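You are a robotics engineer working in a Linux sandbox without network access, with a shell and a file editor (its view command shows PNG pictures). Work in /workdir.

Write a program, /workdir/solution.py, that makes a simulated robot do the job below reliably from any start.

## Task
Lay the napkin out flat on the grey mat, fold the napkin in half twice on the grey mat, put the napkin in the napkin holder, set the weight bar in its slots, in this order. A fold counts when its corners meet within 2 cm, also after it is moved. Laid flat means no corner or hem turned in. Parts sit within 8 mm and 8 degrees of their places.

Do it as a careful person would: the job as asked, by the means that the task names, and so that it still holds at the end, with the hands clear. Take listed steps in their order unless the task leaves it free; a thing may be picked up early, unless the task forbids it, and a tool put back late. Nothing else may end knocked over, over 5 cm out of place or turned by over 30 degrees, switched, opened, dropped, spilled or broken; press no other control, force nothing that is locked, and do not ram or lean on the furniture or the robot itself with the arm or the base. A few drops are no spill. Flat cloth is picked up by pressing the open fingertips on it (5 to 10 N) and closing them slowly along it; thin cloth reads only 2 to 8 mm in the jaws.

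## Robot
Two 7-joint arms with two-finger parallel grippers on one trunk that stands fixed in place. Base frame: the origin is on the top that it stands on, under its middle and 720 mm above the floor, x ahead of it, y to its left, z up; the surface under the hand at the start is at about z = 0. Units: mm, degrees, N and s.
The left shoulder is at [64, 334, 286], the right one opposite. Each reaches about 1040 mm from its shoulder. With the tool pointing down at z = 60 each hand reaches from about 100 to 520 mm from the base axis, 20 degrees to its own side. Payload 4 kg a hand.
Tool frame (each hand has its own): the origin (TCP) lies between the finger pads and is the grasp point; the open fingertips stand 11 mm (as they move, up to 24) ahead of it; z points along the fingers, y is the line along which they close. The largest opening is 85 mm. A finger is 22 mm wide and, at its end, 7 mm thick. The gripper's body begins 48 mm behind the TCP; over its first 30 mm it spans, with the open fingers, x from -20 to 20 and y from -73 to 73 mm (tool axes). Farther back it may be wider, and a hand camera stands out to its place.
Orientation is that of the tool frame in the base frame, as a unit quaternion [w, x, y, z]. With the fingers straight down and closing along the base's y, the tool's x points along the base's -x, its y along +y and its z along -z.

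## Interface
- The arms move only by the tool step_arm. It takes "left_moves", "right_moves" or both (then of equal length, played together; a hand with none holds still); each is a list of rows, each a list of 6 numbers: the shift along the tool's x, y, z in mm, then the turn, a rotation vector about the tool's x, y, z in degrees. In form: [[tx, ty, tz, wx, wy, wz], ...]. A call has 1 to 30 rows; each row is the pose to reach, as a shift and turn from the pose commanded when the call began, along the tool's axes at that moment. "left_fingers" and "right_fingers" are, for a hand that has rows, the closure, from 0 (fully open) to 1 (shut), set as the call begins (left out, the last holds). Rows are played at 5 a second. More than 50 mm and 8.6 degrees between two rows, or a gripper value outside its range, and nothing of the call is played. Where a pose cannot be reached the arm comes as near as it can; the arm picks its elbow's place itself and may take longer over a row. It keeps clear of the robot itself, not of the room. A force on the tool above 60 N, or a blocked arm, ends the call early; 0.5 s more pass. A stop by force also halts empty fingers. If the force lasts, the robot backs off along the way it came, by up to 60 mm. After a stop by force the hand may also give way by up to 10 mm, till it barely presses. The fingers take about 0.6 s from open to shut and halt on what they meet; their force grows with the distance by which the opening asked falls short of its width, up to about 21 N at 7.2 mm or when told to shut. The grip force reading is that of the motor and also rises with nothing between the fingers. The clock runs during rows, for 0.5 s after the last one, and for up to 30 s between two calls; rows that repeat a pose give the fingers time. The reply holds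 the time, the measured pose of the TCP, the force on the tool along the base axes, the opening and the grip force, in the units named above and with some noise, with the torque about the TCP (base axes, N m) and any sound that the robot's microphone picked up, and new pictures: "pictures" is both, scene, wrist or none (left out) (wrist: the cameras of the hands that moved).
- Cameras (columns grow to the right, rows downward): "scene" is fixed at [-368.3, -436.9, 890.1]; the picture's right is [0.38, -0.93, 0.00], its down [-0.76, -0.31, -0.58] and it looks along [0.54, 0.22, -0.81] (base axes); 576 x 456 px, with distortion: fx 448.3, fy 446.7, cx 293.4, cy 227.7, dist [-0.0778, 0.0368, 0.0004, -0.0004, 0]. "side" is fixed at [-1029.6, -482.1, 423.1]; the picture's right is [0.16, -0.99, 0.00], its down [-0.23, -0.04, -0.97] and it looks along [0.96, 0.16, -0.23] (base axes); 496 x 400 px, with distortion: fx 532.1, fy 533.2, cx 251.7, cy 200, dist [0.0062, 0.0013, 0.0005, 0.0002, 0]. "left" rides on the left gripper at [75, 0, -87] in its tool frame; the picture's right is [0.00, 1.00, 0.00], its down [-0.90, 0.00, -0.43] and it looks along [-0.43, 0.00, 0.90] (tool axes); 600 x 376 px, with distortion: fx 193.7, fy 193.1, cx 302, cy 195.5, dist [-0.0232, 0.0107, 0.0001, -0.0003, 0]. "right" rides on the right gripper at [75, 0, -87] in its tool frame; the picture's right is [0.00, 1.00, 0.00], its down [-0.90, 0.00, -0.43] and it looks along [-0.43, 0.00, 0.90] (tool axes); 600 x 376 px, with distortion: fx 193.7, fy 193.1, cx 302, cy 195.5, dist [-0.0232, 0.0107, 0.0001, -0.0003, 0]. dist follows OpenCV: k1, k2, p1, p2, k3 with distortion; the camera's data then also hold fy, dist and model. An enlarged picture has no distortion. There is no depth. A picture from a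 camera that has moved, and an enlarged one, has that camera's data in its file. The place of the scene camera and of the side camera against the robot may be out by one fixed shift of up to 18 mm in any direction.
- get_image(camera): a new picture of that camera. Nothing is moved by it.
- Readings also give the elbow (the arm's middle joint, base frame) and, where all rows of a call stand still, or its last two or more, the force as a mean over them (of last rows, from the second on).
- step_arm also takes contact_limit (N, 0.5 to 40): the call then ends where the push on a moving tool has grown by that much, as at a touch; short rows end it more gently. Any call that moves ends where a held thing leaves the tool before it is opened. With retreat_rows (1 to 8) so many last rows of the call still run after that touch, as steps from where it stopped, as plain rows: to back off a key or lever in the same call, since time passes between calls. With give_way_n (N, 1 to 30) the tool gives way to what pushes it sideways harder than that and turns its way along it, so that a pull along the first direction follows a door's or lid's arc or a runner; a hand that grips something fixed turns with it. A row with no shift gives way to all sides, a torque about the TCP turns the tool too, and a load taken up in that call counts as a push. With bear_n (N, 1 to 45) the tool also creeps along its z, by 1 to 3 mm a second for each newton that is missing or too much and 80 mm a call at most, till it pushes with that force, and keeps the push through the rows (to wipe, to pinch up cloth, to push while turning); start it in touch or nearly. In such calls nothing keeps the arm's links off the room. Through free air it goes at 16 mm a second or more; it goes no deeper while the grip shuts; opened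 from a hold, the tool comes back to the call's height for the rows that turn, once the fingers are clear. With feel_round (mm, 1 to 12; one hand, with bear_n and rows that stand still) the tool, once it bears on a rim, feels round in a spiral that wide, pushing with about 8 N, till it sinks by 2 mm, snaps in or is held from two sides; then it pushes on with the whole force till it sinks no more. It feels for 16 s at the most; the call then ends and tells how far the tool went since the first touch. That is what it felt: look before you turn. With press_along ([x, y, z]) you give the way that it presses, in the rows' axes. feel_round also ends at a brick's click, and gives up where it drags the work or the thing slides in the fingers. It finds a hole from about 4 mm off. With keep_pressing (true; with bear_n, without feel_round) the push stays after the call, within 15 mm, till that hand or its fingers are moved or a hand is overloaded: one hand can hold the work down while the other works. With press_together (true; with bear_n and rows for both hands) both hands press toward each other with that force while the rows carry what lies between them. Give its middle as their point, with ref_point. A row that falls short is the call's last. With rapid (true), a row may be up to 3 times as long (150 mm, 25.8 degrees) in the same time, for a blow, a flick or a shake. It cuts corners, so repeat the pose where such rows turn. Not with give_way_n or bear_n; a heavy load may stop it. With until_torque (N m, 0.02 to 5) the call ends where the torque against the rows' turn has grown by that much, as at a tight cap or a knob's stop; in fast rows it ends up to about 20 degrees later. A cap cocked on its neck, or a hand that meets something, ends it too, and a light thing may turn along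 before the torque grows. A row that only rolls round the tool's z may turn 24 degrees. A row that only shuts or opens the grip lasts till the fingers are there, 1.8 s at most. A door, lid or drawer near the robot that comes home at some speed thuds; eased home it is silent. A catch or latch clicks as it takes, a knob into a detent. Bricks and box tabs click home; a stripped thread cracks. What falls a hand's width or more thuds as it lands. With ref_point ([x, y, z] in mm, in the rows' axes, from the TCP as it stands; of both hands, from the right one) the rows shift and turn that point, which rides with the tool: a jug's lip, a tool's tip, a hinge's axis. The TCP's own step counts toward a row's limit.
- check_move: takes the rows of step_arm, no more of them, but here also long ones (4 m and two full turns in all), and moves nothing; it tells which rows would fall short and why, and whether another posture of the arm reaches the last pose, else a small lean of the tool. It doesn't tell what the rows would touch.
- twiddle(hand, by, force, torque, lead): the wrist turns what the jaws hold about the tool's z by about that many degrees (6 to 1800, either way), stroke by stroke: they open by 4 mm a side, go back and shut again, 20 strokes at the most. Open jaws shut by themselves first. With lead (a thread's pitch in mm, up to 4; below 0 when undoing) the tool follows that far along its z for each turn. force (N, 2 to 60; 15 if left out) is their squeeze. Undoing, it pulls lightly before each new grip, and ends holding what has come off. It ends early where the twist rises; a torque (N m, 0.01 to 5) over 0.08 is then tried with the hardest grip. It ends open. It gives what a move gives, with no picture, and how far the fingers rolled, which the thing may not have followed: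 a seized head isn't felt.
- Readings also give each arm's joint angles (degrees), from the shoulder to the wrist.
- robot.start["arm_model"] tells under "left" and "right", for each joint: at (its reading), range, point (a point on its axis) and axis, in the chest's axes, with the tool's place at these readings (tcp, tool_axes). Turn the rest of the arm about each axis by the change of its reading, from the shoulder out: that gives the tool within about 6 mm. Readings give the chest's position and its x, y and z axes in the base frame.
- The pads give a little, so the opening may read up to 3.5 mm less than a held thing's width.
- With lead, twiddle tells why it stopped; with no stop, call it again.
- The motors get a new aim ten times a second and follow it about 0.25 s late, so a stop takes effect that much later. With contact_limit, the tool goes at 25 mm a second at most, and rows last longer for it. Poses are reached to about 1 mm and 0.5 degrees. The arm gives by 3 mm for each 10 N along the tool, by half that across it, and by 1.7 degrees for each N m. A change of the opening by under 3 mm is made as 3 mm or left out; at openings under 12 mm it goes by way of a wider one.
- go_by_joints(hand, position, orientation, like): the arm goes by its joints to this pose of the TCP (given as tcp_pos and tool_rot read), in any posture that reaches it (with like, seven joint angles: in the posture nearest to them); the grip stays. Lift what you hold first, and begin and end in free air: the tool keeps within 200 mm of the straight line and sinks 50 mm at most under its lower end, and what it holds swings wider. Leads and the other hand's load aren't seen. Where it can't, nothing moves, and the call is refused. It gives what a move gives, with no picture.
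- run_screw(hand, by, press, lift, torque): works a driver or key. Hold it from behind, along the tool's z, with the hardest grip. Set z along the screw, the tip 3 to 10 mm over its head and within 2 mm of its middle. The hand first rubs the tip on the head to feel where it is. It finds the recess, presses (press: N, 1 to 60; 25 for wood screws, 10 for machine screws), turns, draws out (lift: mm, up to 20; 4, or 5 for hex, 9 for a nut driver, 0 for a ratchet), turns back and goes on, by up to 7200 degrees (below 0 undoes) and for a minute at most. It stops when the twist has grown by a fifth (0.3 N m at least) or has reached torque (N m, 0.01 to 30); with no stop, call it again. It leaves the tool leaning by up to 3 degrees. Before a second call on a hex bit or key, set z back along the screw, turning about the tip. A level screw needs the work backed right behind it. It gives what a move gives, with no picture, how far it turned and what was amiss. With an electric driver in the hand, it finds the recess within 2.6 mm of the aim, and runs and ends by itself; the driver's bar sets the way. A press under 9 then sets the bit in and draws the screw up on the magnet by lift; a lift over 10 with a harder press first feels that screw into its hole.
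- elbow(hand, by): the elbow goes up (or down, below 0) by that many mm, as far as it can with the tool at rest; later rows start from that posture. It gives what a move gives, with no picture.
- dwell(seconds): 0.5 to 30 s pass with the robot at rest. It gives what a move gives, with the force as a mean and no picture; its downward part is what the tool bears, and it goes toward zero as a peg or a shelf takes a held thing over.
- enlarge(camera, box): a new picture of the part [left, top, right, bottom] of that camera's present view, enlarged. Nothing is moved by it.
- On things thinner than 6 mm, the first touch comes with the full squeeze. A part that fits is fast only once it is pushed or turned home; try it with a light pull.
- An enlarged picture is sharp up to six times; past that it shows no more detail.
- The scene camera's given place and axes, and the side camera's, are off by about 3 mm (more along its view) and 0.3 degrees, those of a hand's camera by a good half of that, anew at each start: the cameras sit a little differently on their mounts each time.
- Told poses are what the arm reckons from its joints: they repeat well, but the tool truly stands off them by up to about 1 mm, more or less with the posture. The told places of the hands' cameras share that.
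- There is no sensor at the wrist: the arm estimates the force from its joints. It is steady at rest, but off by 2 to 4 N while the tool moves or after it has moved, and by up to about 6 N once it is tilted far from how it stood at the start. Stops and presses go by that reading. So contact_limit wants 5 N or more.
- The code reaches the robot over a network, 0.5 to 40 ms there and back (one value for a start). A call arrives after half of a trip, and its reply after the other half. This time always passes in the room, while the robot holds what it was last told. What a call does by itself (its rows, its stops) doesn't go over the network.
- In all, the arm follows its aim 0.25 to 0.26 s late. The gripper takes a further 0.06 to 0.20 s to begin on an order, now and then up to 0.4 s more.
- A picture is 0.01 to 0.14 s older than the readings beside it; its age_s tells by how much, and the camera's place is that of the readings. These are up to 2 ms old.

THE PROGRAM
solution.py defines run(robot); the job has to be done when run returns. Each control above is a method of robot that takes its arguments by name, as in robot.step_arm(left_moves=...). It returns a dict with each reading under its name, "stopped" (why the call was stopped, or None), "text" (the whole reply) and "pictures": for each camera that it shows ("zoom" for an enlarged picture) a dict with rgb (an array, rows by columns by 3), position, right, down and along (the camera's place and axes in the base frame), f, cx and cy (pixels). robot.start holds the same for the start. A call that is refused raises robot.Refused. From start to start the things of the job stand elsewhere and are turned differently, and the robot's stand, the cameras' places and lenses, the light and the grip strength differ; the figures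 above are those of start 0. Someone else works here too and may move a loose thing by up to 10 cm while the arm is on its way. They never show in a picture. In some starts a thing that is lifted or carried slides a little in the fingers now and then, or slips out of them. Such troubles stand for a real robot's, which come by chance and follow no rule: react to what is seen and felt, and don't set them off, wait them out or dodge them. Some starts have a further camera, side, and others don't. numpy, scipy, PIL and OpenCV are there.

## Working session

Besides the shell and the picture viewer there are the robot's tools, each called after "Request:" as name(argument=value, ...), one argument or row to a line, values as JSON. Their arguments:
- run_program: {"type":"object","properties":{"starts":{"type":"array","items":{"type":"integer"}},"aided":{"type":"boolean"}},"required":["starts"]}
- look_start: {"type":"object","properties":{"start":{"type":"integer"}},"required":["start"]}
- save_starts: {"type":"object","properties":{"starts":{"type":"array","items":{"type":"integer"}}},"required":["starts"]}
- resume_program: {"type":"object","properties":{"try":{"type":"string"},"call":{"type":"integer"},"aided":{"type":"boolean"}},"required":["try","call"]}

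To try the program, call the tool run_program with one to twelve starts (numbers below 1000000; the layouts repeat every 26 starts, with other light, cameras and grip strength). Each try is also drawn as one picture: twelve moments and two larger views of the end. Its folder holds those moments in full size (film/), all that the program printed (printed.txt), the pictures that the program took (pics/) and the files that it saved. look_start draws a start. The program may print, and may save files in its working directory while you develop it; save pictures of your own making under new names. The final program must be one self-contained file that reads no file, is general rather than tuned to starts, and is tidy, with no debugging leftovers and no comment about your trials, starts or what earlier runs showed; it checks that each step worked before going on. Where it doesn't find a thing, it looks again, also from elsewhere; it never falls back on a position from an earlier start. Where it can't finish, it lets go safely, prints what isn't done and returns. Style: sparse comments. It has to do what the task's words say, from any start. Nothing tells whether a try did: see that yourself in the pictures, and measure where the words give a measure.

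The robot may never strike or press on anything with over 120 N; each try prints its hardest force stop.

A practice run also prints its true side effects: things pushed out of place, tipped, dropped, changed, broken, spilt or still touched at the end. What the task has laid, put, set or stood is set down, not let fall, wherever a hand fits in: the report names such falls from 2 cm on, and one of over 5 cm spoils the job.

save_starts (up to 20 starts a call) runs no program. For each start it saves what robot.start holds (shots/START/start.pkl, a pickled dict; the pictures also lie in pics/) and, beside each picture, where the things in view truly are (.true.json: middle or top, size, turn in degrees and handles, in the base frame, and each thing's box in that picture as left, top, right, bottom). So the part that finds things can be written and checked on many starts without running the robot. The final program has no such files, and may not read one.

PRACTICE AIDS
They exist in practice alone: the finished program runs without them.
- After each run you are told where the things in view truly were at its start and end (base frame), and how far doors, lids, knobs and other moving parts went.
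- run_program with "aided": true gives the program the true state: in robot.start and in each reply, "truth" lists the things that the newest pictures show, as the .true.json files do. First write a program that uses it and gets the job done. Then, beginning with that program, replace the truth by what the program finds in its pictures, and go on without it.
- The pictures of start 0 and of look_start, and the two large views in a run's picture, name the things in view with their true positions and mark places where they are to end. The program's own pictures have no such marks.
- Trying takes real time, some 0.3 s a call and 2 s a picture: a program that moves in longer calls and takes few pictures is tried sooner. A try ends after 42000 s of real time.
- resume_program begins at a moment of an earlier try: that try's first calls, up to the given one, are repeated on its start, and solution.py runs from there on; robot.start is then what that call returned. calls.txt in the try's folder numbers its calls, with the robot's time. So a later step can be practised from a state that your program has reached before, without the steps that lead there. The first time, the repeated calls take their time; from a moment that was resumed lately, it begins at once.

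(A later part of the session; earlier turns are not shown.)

View /workdir/w/m0.png

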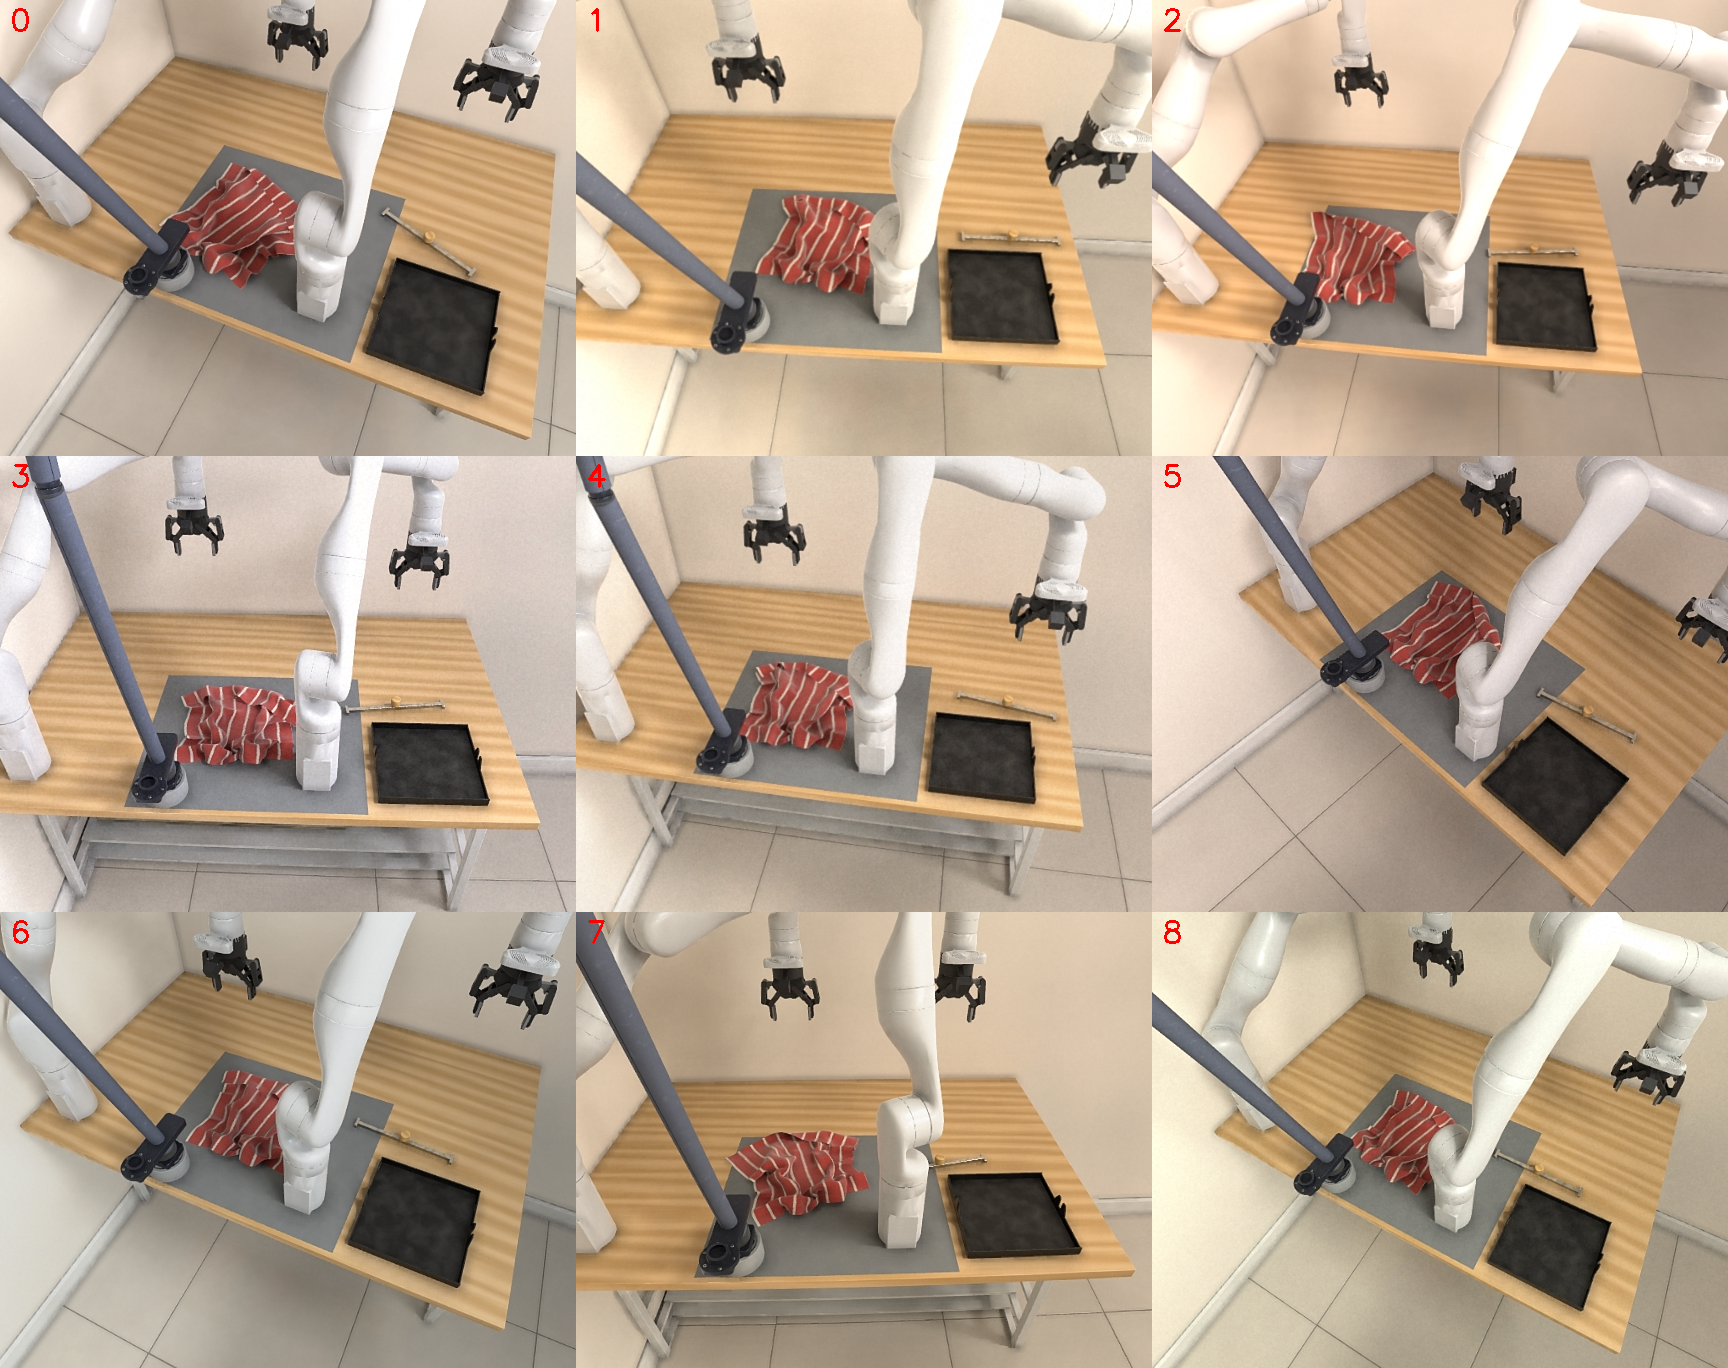

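View /workdir/w/m1.png

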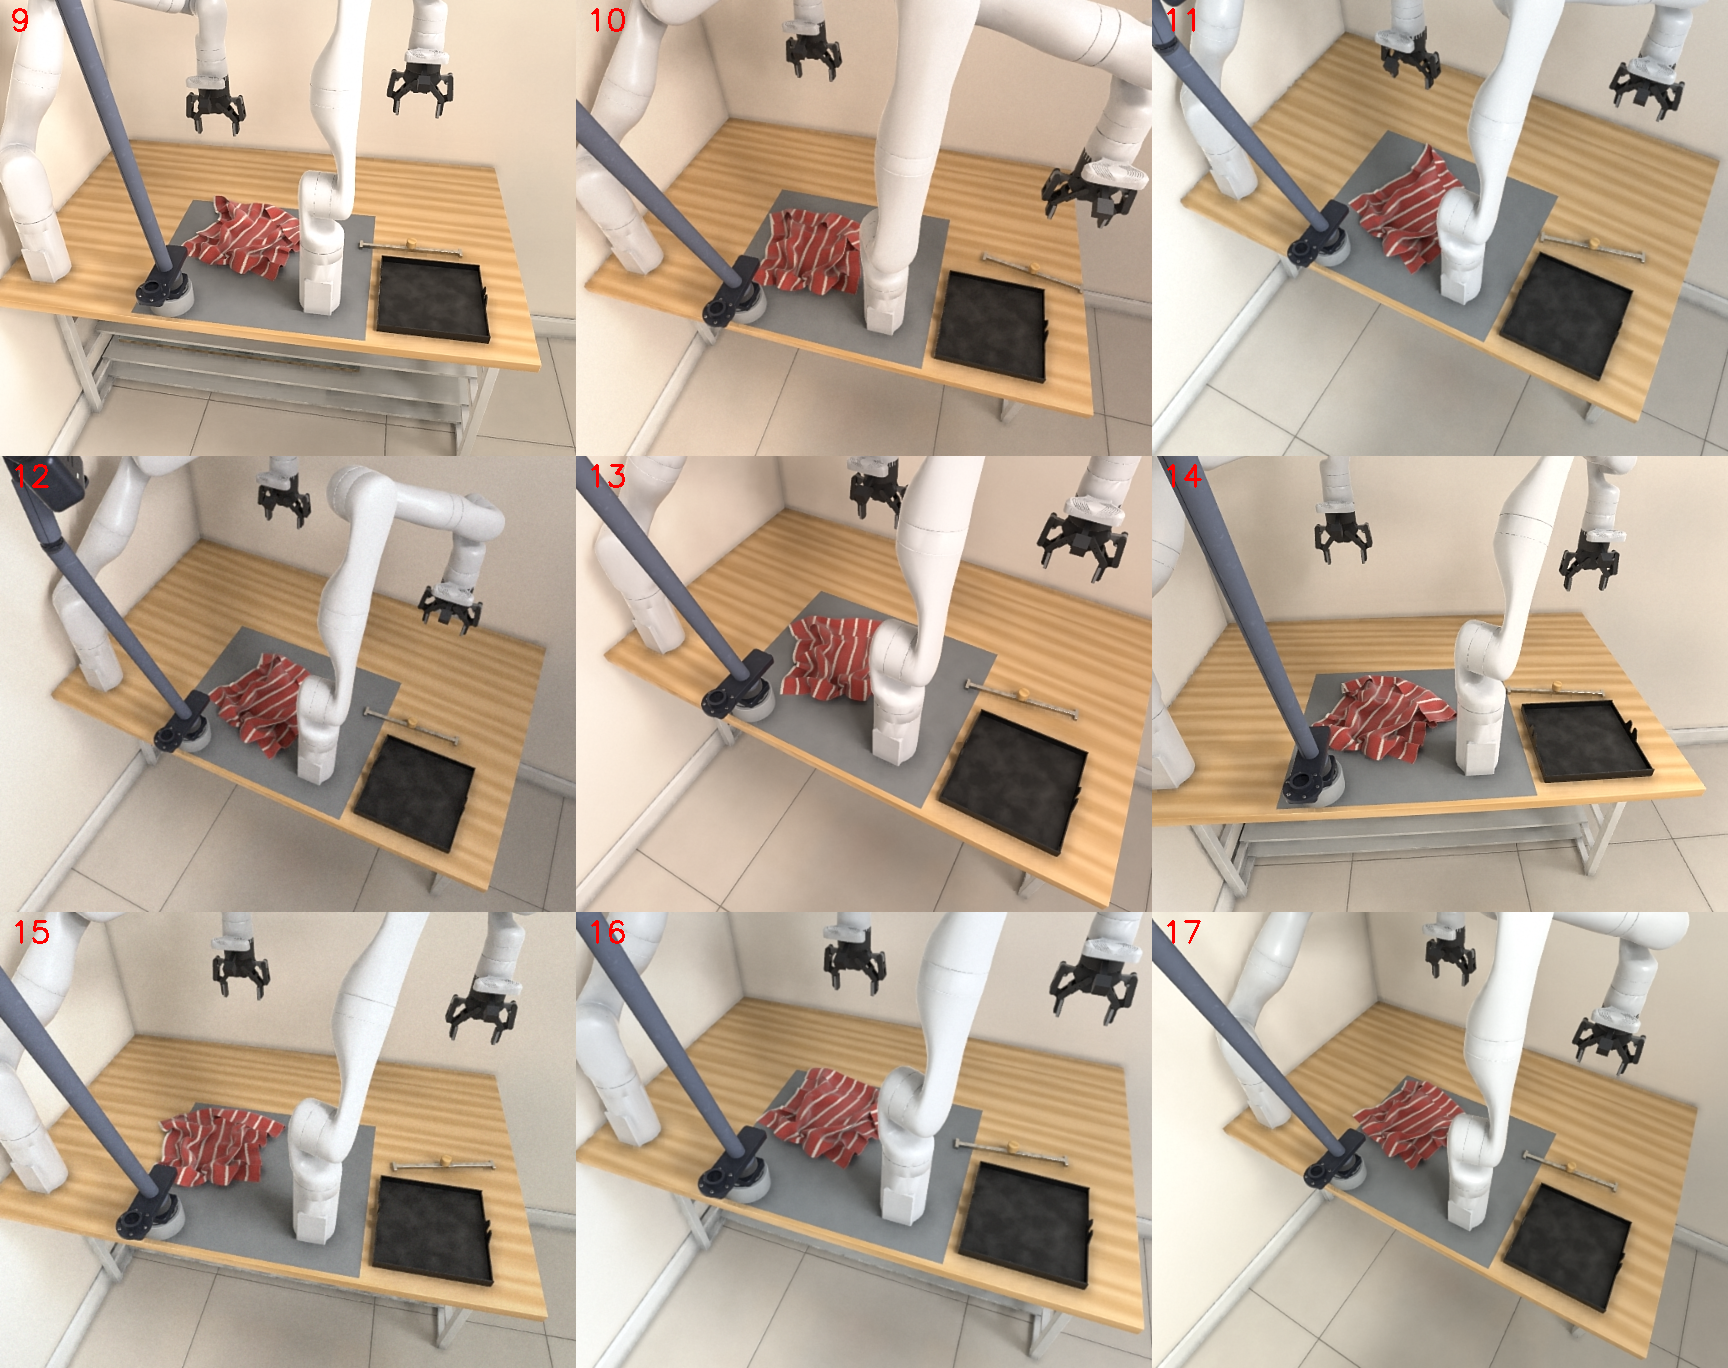

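View /workdir/w/m2.png

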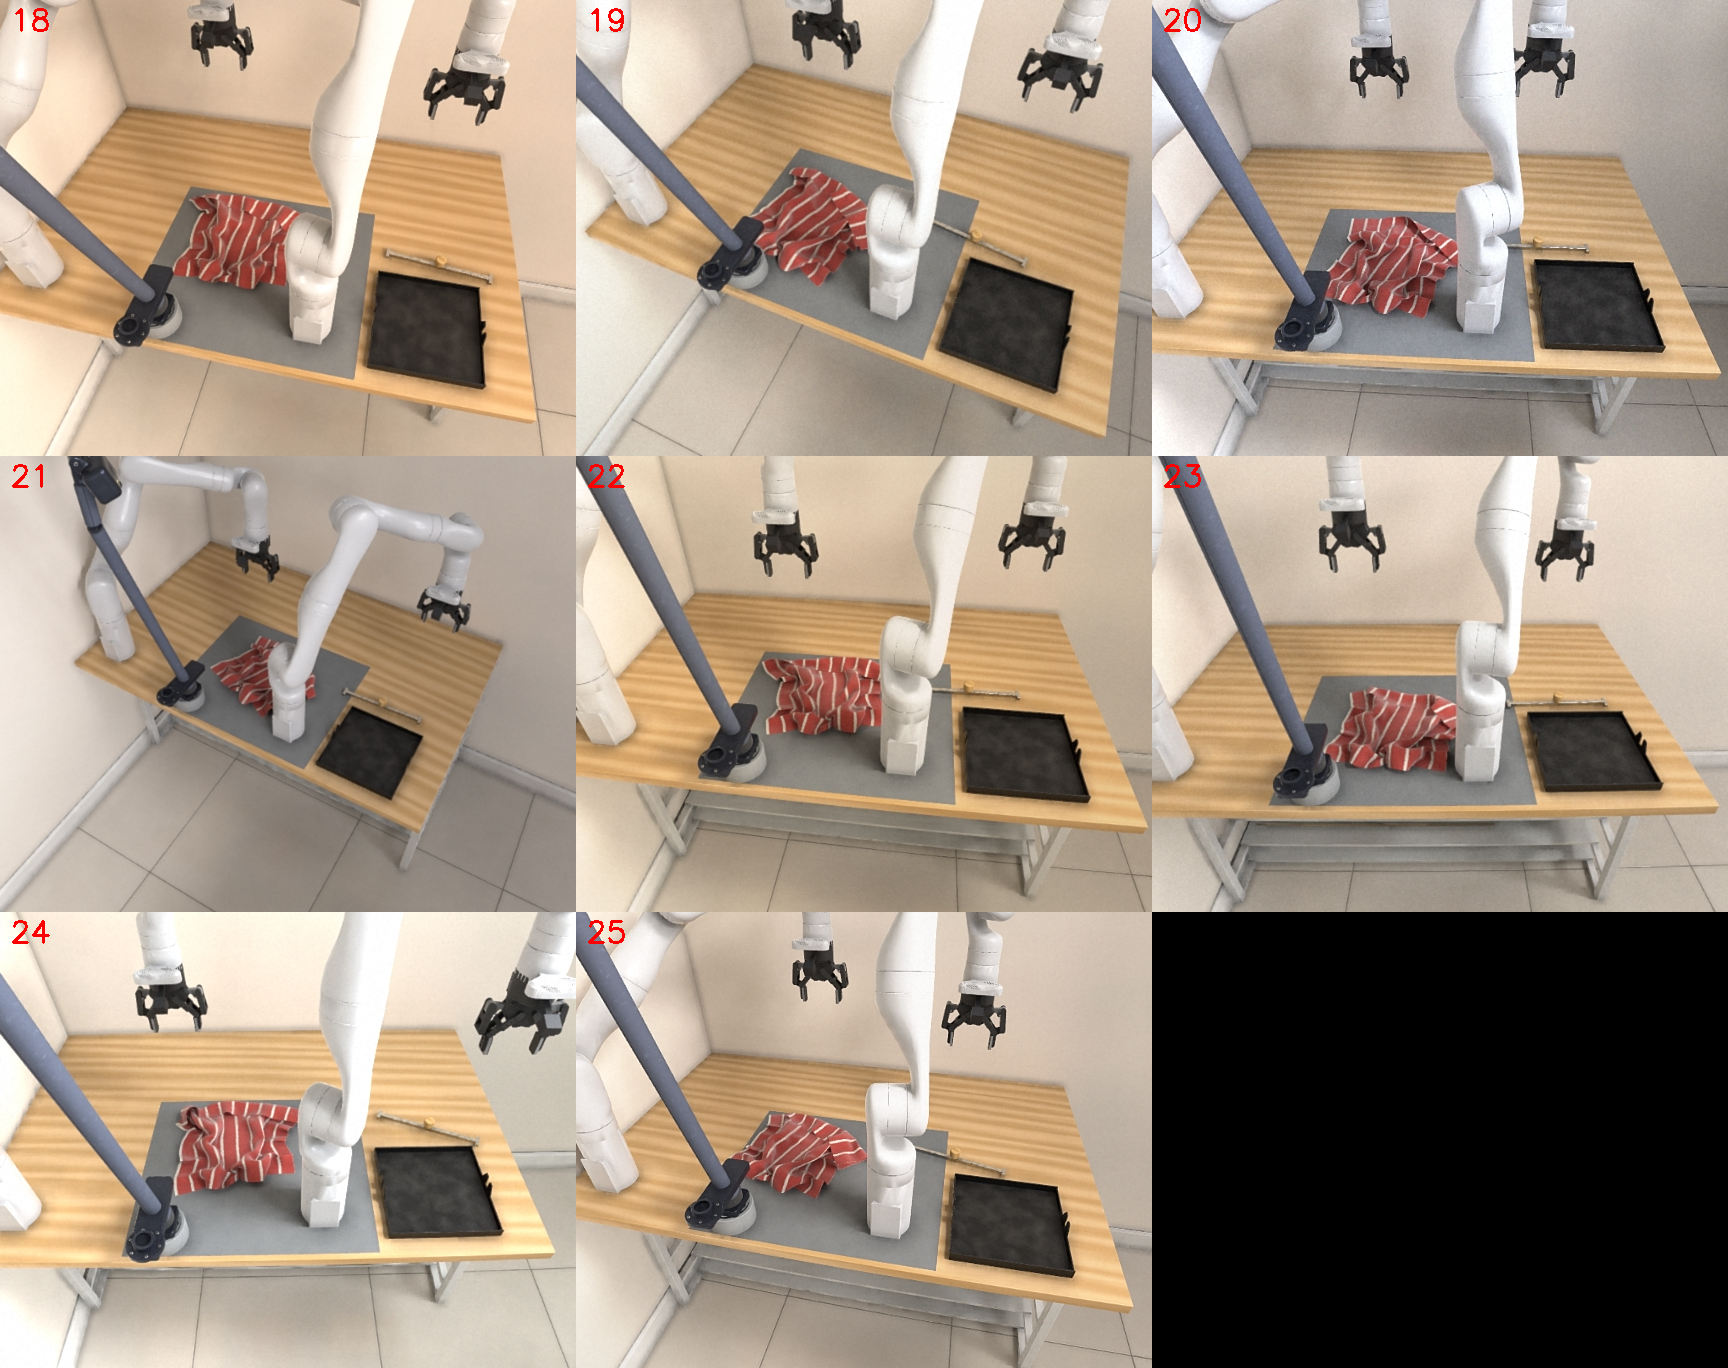

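```bash
cd /workdir; cat > w/base.py <<'EOF'
import numpy as np, cv2, pickle
from scipy.spatial.transform import Rotation as Rot, Slerp

def quat_R(q):
    return Rot.from_quat([q[1], q[2], q[3], q[0]]).as_matrix()

def R_quat(R):
    x, y, z, w = Rot.from_matrix(R).as_quat()
    return [float(w), float(x), float(y), float(z)]

def down(yaw=0.0, pitch=0.0, roll=0.0):
    R0 = np.diag([-1.0, 1.0, -1.0])
    return (Rot.from_euler('z', yaw, degrees=True).as_matrix() @ R0
            @ Rot.from_euler('yx', [pitch, roll], degrees=True).as_matrix())

class Rig:
    def __init__(s, robot):
        s.r = robot
        s.last = robot.start
        s.cmd = {h: s.pose(h) for h in ('left', 'right')}
    def pose(s, h):
        return np.array(s.last[h + '_tcp_pos'], float), quat_R(s.last[h + '_tool_rot'])
    def play(s, paths, fingers=None, **kw):
        n = max(len(p) for p in paths.values())
        for i in range(0, n, 30):
            args = dict(kw)
            if i + 30 < n: args.pop('pictures', None)
            ends = {}
            for h, path in paths.items():
                path = (list(path) + [path[-1]] * (n - len(path)))[i:i + 30]
                p0, R0 = s.cmd[h]
                args[h + '_moves'] = [[*map(float, R0.T @ (p - p0)), *map(float, Rot.from_matrix(R0.T @ R).as_rotvec(degrees=True))] for p, R in path]
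                ends[h] = path[-1]
                if fingers and h in fingers and i == 0: args[h + '_fingers'] = float(fingers[h])
            s.last = s.r.step_arm(**args)
            for h in paths:
                p, R = s.pose(h)
                off = np.linalg.norm(p - ends[h][0]) > 4 or np.degrees(Rot.from_matrix(R.T @ ends[h][1]).magnitude()) > 2
                s.cmd[h] = (p, R) if (s.last['stopped'] or off or 'bear_n' in kw) else ends[h]
            if s.last['stopped']:
                print('stopped', s.last['stopped'])
                break
        return s.last
    def go(s, goals, step=40.0, turn=8.0, **kw):
        n = 1
        goals = {h: (np.array(p, float), s.cmd[h][1] if R is None else R) for h, (p, R) in goals.items()}
        for h, (p, R) in goals.items():
            p0, R0 = s.cmd[h]
            n = max(n, int(np.ceil(np.linalg.norm(p - p0) / step)), int(np.ceil(np.degrees(Rot.from_matrix(R0.T @ R).magnitude()) / turn)))
        paths = {}
        for h, (p, R) in goals.items():
            p0, R0 = s.cmd[h]
            v = Rot.from_matrix(R0.T @ R).as_rotvec()
            paths[h] = [(p0 + (p - p0) * k / n, R0 @ Rot.from_rotvec(v * k / n).as_matrix()) for k in range(1, n + 1)]
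        return s.play(paths, **kw)
EOF
cat w/base.py > solution.py; cat >> solution.py <<'EOF'

def run(robot):
    import time
    g = Rig(robot)
    t=time.time()
    keep=[]
    r = g.go({'left': ([300, -90, 300], down(0,0)), 'right': ([300,-600,250], down())}, pictures='both')
    print(r['text']); print(r.get('truth')); print(time.time()-t); keep.append(r)
    r = robot.enlarge(camera='left', box=[150,0,450,230]); keep.append(r); print(r['text'], {k:v for k,v in r['pictures']['zoom'].items() if k!='rgb'}, r['pictures']['zoom']['rgb'].shape)
    r = g.go({'right': ([170,-640,160], down())}, pictures='wrist'); print(r['text']); keep.append(r)
    r = robot.enlarge(camera='right', box=[200,0,500,230]); keep.append(r)
    r = g.go({'right': ([330,-540,110], down())}, pictures='wrist'); print(r['text']); keep.append(r)
    r = robot.enlarge(camera='right', box=[100,0,500,230]); keep.append(r)
    r = robot.enlarge(camera='scene', box=[350,190,520,400]); keep.append(r)
    r = robot.enlarge(camera='side', box=[290,210,450,300]); keep.append(r)
    print(time.time()-t)
    pickle.dump(keep, open('keep.pkl','wb'))
EOF
```

```text
(no output)
```

Request:
run_program(
  starts=[0],
  aided=true,
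)

```text
start 0: the program ran to its end; ended at 7 s after 8 calls; force stops 0; side effects: none; picture: runs/003_start0/film.png
truly, at the start (base frame, mm): napkin middle [184.0, -89.0, 10.0], its own corners [[99.0, 96.0, 8.0], [20.0, -163.0, 1.0], [156.0, -241.0, 4.0], [326.0, 29.0, 2.0]], 57% lying open; grey mat top [182.0, -180.0, 0.0], turned -90.0 degrees; napkin holder top [100.0, -580.0, 4.0], turned -90.0 degrees; weight bar middle [299.0, -519.0, 17.0], turned -112.0 degrees
truly, at the end (base frame, mm): napkin middle [184.0, -89.0, 10.0], its own corners [[99.0, 96.0, 8.0], [20.0, -163.0, 1.0], [156.0, -241.0, 4.0], [326.0, 29.0, 2.0]], 57% lying open; grey mat top [182.0, -180.0, 0.0], turned -90.0 degrees; napkin holder top [100.0, -580.0, 4.0], turned -90.0 degrees; weight bar middle [299.0, -519.0, 17.0], turned -112.0 degrees; napkin holder middle [100.0, -580.0, 21.0], turned -90.0 degrees; fittings case leaflet middle [404.0, -480.0, -172.0], turned -90.0 degrees
0.0, -163.0, 1.0], [190.0, -290.0, 2.0], [357.0, 31.0, 1.0]], 'top_z': 45.0, 'own_corners': [[99.0, 96.0, 8.0], [20.0, -163.0, 1.0], [156.0, -241.0, 4.0], [326.0, 29.0, 2.0]], 'lies_open': 0.57}, {'name': 'grey mat', 'top': [182.0, -180.0, 0.0], 'size': [520.0, 460.0], 'yaw': -90.0}, {'name': 'napkin holder', 'top': [100.0, -580.0, 4.0], 'size': [228.0, 228.0], 'yaw': -90.0}, {'name': 'weight bar', 'centre': [299.0, -519.0, 17.0], 'size': [256.0, 28.0, 34.0], 'yaw': -112.0, 'tilt': 0, 'foot_top_z': [0.0, 34.0]}, {'name': 'napkin holder', 'centre': [100.0, -580.0, 21.0], 'size': [236.0, 236.0, 42.0], 'yaw': -90.0, 'tilt': 0, 'foot_top_z': [0.0, 42.0]}]
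2.2475321292877197
1.61 times; it has an f, cx and cy of its own {'position': array([223.9, -89.5, 386.9]), 'right': array([2.4e-03, 1.0e+00, 5.0e-04]), 'down': array([ 0.9013, -0.0024,  0.4332]), 'along': array([ 4.332e-01, -6.000e-04, -9.013e-01]), 'f': 312.2, 'cx': 303.0, 'cy': 320.2, 'age_s': 0.066} (377, 600, 3)
time: 4.5
left_tcp_pos: [300.2, -89.5, 299.8]
left_tool_rot: [0.0, 0.0, 1.0, 0.0]
left_wrist_force: [0.6, -2.1, -0.6]
left_torque: [0.33, -0.06, 0.01]
left_grip_width: 85.1
left_finger_force: 0.1
left_joint angles: [60.7, 24.5, 1.0, 76.4, -0.4, 79.1, 120.3]
left_elbow: [149.9, 179.9, 669.1]
right_tcp_pos: [171.0, -640.8, 160.8]
right_tool_rot: [0.0, 0.002, 1.0, 0.0]
right_wrist_force: [-1.1, 1.9, 1.7]
right_torque: [-0.32, 0.1, 0.01]
right_grip_width: 85.1
right_finger_force: 0.0
right_joint angles: [-35.4, 17.5, 44.0, 121.3, -16.6, 47.1, -90.7]
right_elbow: [163.0, -412.0, 686.0]
right joints allow a turn about the tool's z of: [150.0, -360.0]
chest position: [-0.1, 0.0, 285.7]
chest axes: [[1.0, 0.0, 0.0], [0.0, 1.0, 0.0], [0.0, 0.0, 1.0]]
time: 6.8
left_tcp_pos: [300.1, -89.5, 299.9]
left_tool_rot: [0.0, 0.0, 1.0, 0.0]
left_wrist_force: [0.6, -2.1, -0.5]
left_torque: [0.33, -0.06, 0.01]
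left_grip_width: 85.1
left_finger_force: 0.1
left_joint angles: [60.7, 24.5, 1.0, 76.4, -0.4, 79.1, 120.3]
left_elbow: [150.0, 181.1, 669.1]
right_tcp_pos: [329.8, -540.9, 110.7]
right_tool_rot: [0.0, 0.002, 1.0, 0.0]
right_wrist_force: [0.4, 0.8, 0.5]
right_torque: [-0.38, 0.22, 0.2]
right_grip_width: 85.1
right_finger_force: 0.1
right_joint angles: [-9.8, 24.9, 37.5, 123.1, -23.9, 39.2, -116.6]
right_elbow: [236.8, -367.0, 666.0]
right joints allow a turn about the tool's z of: [110.0, -360.0]
chest position: [-0.1, 0.0, 285.7]
chest axes: [[1.0, 0.0, 0.0], [0.0, 1.0, 0.0], [0.0, 0.0, 1.0]]
7.310467481613159
```

```bash
cd /workdir; ls -R runs/003_start0 | head -60; cat runs/003_start0/calls.txt
```

```text
runs/003_start0:
calls.txt
film
film.png
keep.pkl
pics
printed.txt
solution.py

runs/003_start0/film:
00_0s.png
01_0s.png
02_0s.png
03_2s.png
04_2s.png
05_2s.png
06_2s.png
07_2s.png
08_2s.png
09_7s.png
10_7s.png
11_7s.png

runs/003_start0/pics:
000_left.json
000_left.png
000_right.json
000_right.png
000_scene.json
000_scene.png
000_side.json
000_side.png
001_left.json
001_left.png
001_right.json
001_right.png
001_scene.json
001_scene.png
002_zoom.json
002_zoom.png
003_right.json
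003_right.png
004_zoom.json
004_zoom.png
005_right.json
005_right.png
006_zoom.json
006_zoom.png
007_zoom.json
007_zoom.png
008_zoom.json
008_zoom.png
1 2.1 s step_arm
2 2.2 s enlarge
3 4.5 s step_arm
4 4.5 s enlarge
5 6.8 s step_arm
6 6.8 s enlarge
7 6.8 s enlarge
8 6.9 s enlarge
```

View /workdir/runs/003_start0/film.png

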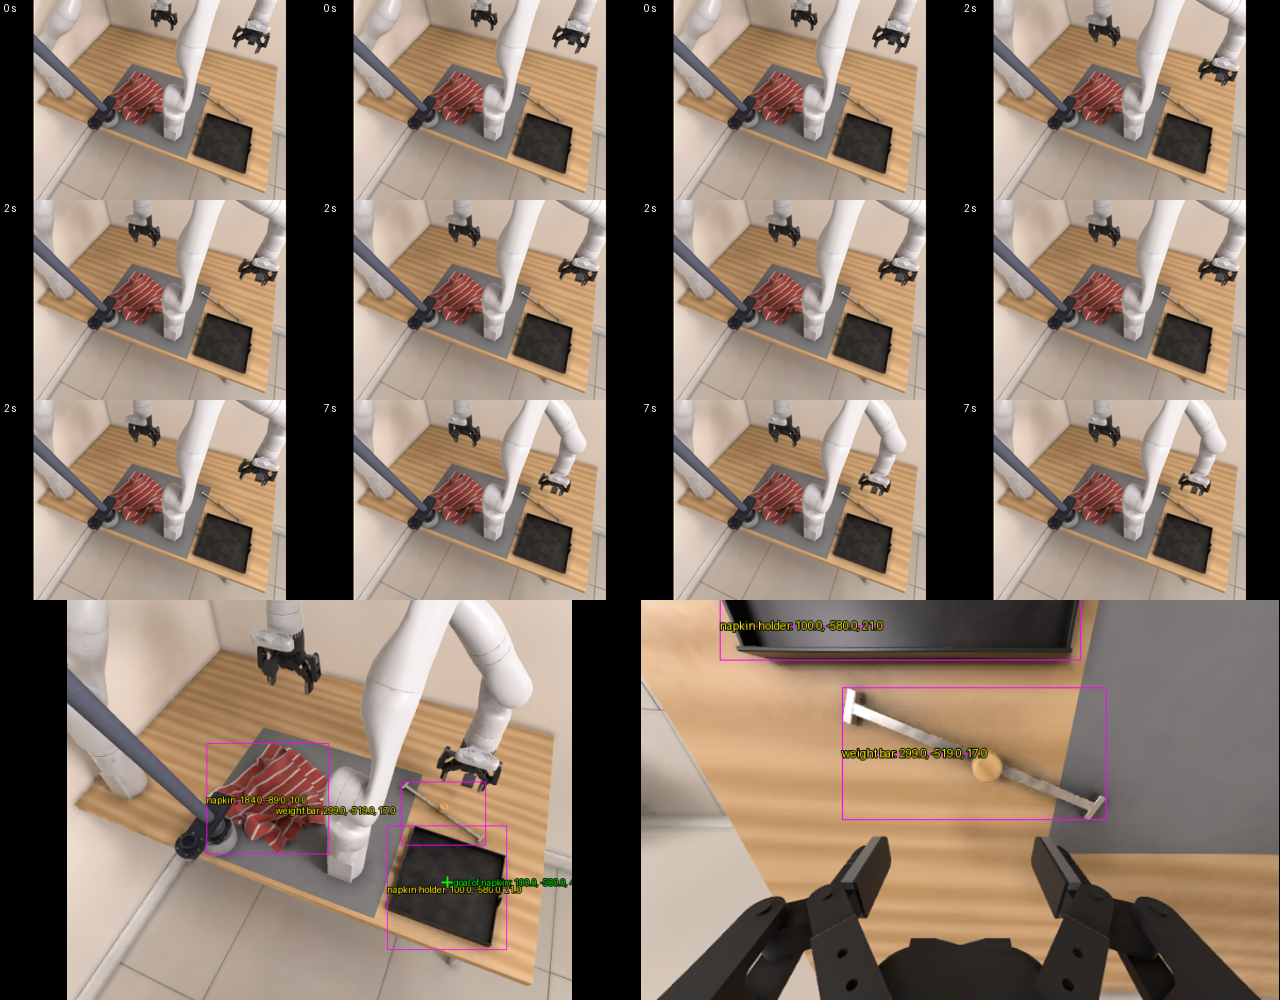

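```bash
cd /workdir; cat > w/mont.py <<'EOF'
import sys, cv2, numpy as np, os
out, cols, files = sys.argv[1], int(sys.argv[2]), sys.argv[3:]
W = int(os.environ.get('W', 600)); H = int(os.environ.get('H', 400))
ims = []
for f in files:
    im = cv2.imread(f); s = min(W / im.shape[1], H / im.shape[0])
    im = cv2.resize(im, None, fx=s, fy=s, interpolation=cv2.INTER_AREA if s < 1 else cv2.INTER_CUBIC)
    c = np.zeros((H, W, 3), np.uint8); c[:im.shape[0], :im.shape[1]] = im[:H, :W]
    lab = os.path.basename(f)[:-4]
    if os.environ.get('D'): lab = f.split('/')[1] + ' ' + lab
    cv2.putText(c, lab, (4, 14), 0, 0.5, (0, 0, 0), 3); cv2.putText(c, lab, (4, 14), 0, 0.5, (0, 255, 255), 1)
    ims.append(c)
while len(ims) % cols: ims.append(ims[0] * 0)
cv2.imwrite(out, np.vstack([np.hstack(ims[i:i + cols]) for i in range(0, len(ims), cols)]))
EOF
cd runs/003_start0/pics; W=750 H=500 python3 /workdir/w/mont.py /workdir/w/a.png 2 001_left.png 002_zoom.png 003_right.png 004_zoom.png 006_zoom.png 007_zoom.png 008_zoom.png 001_right.png
```

```text
(no output)
```

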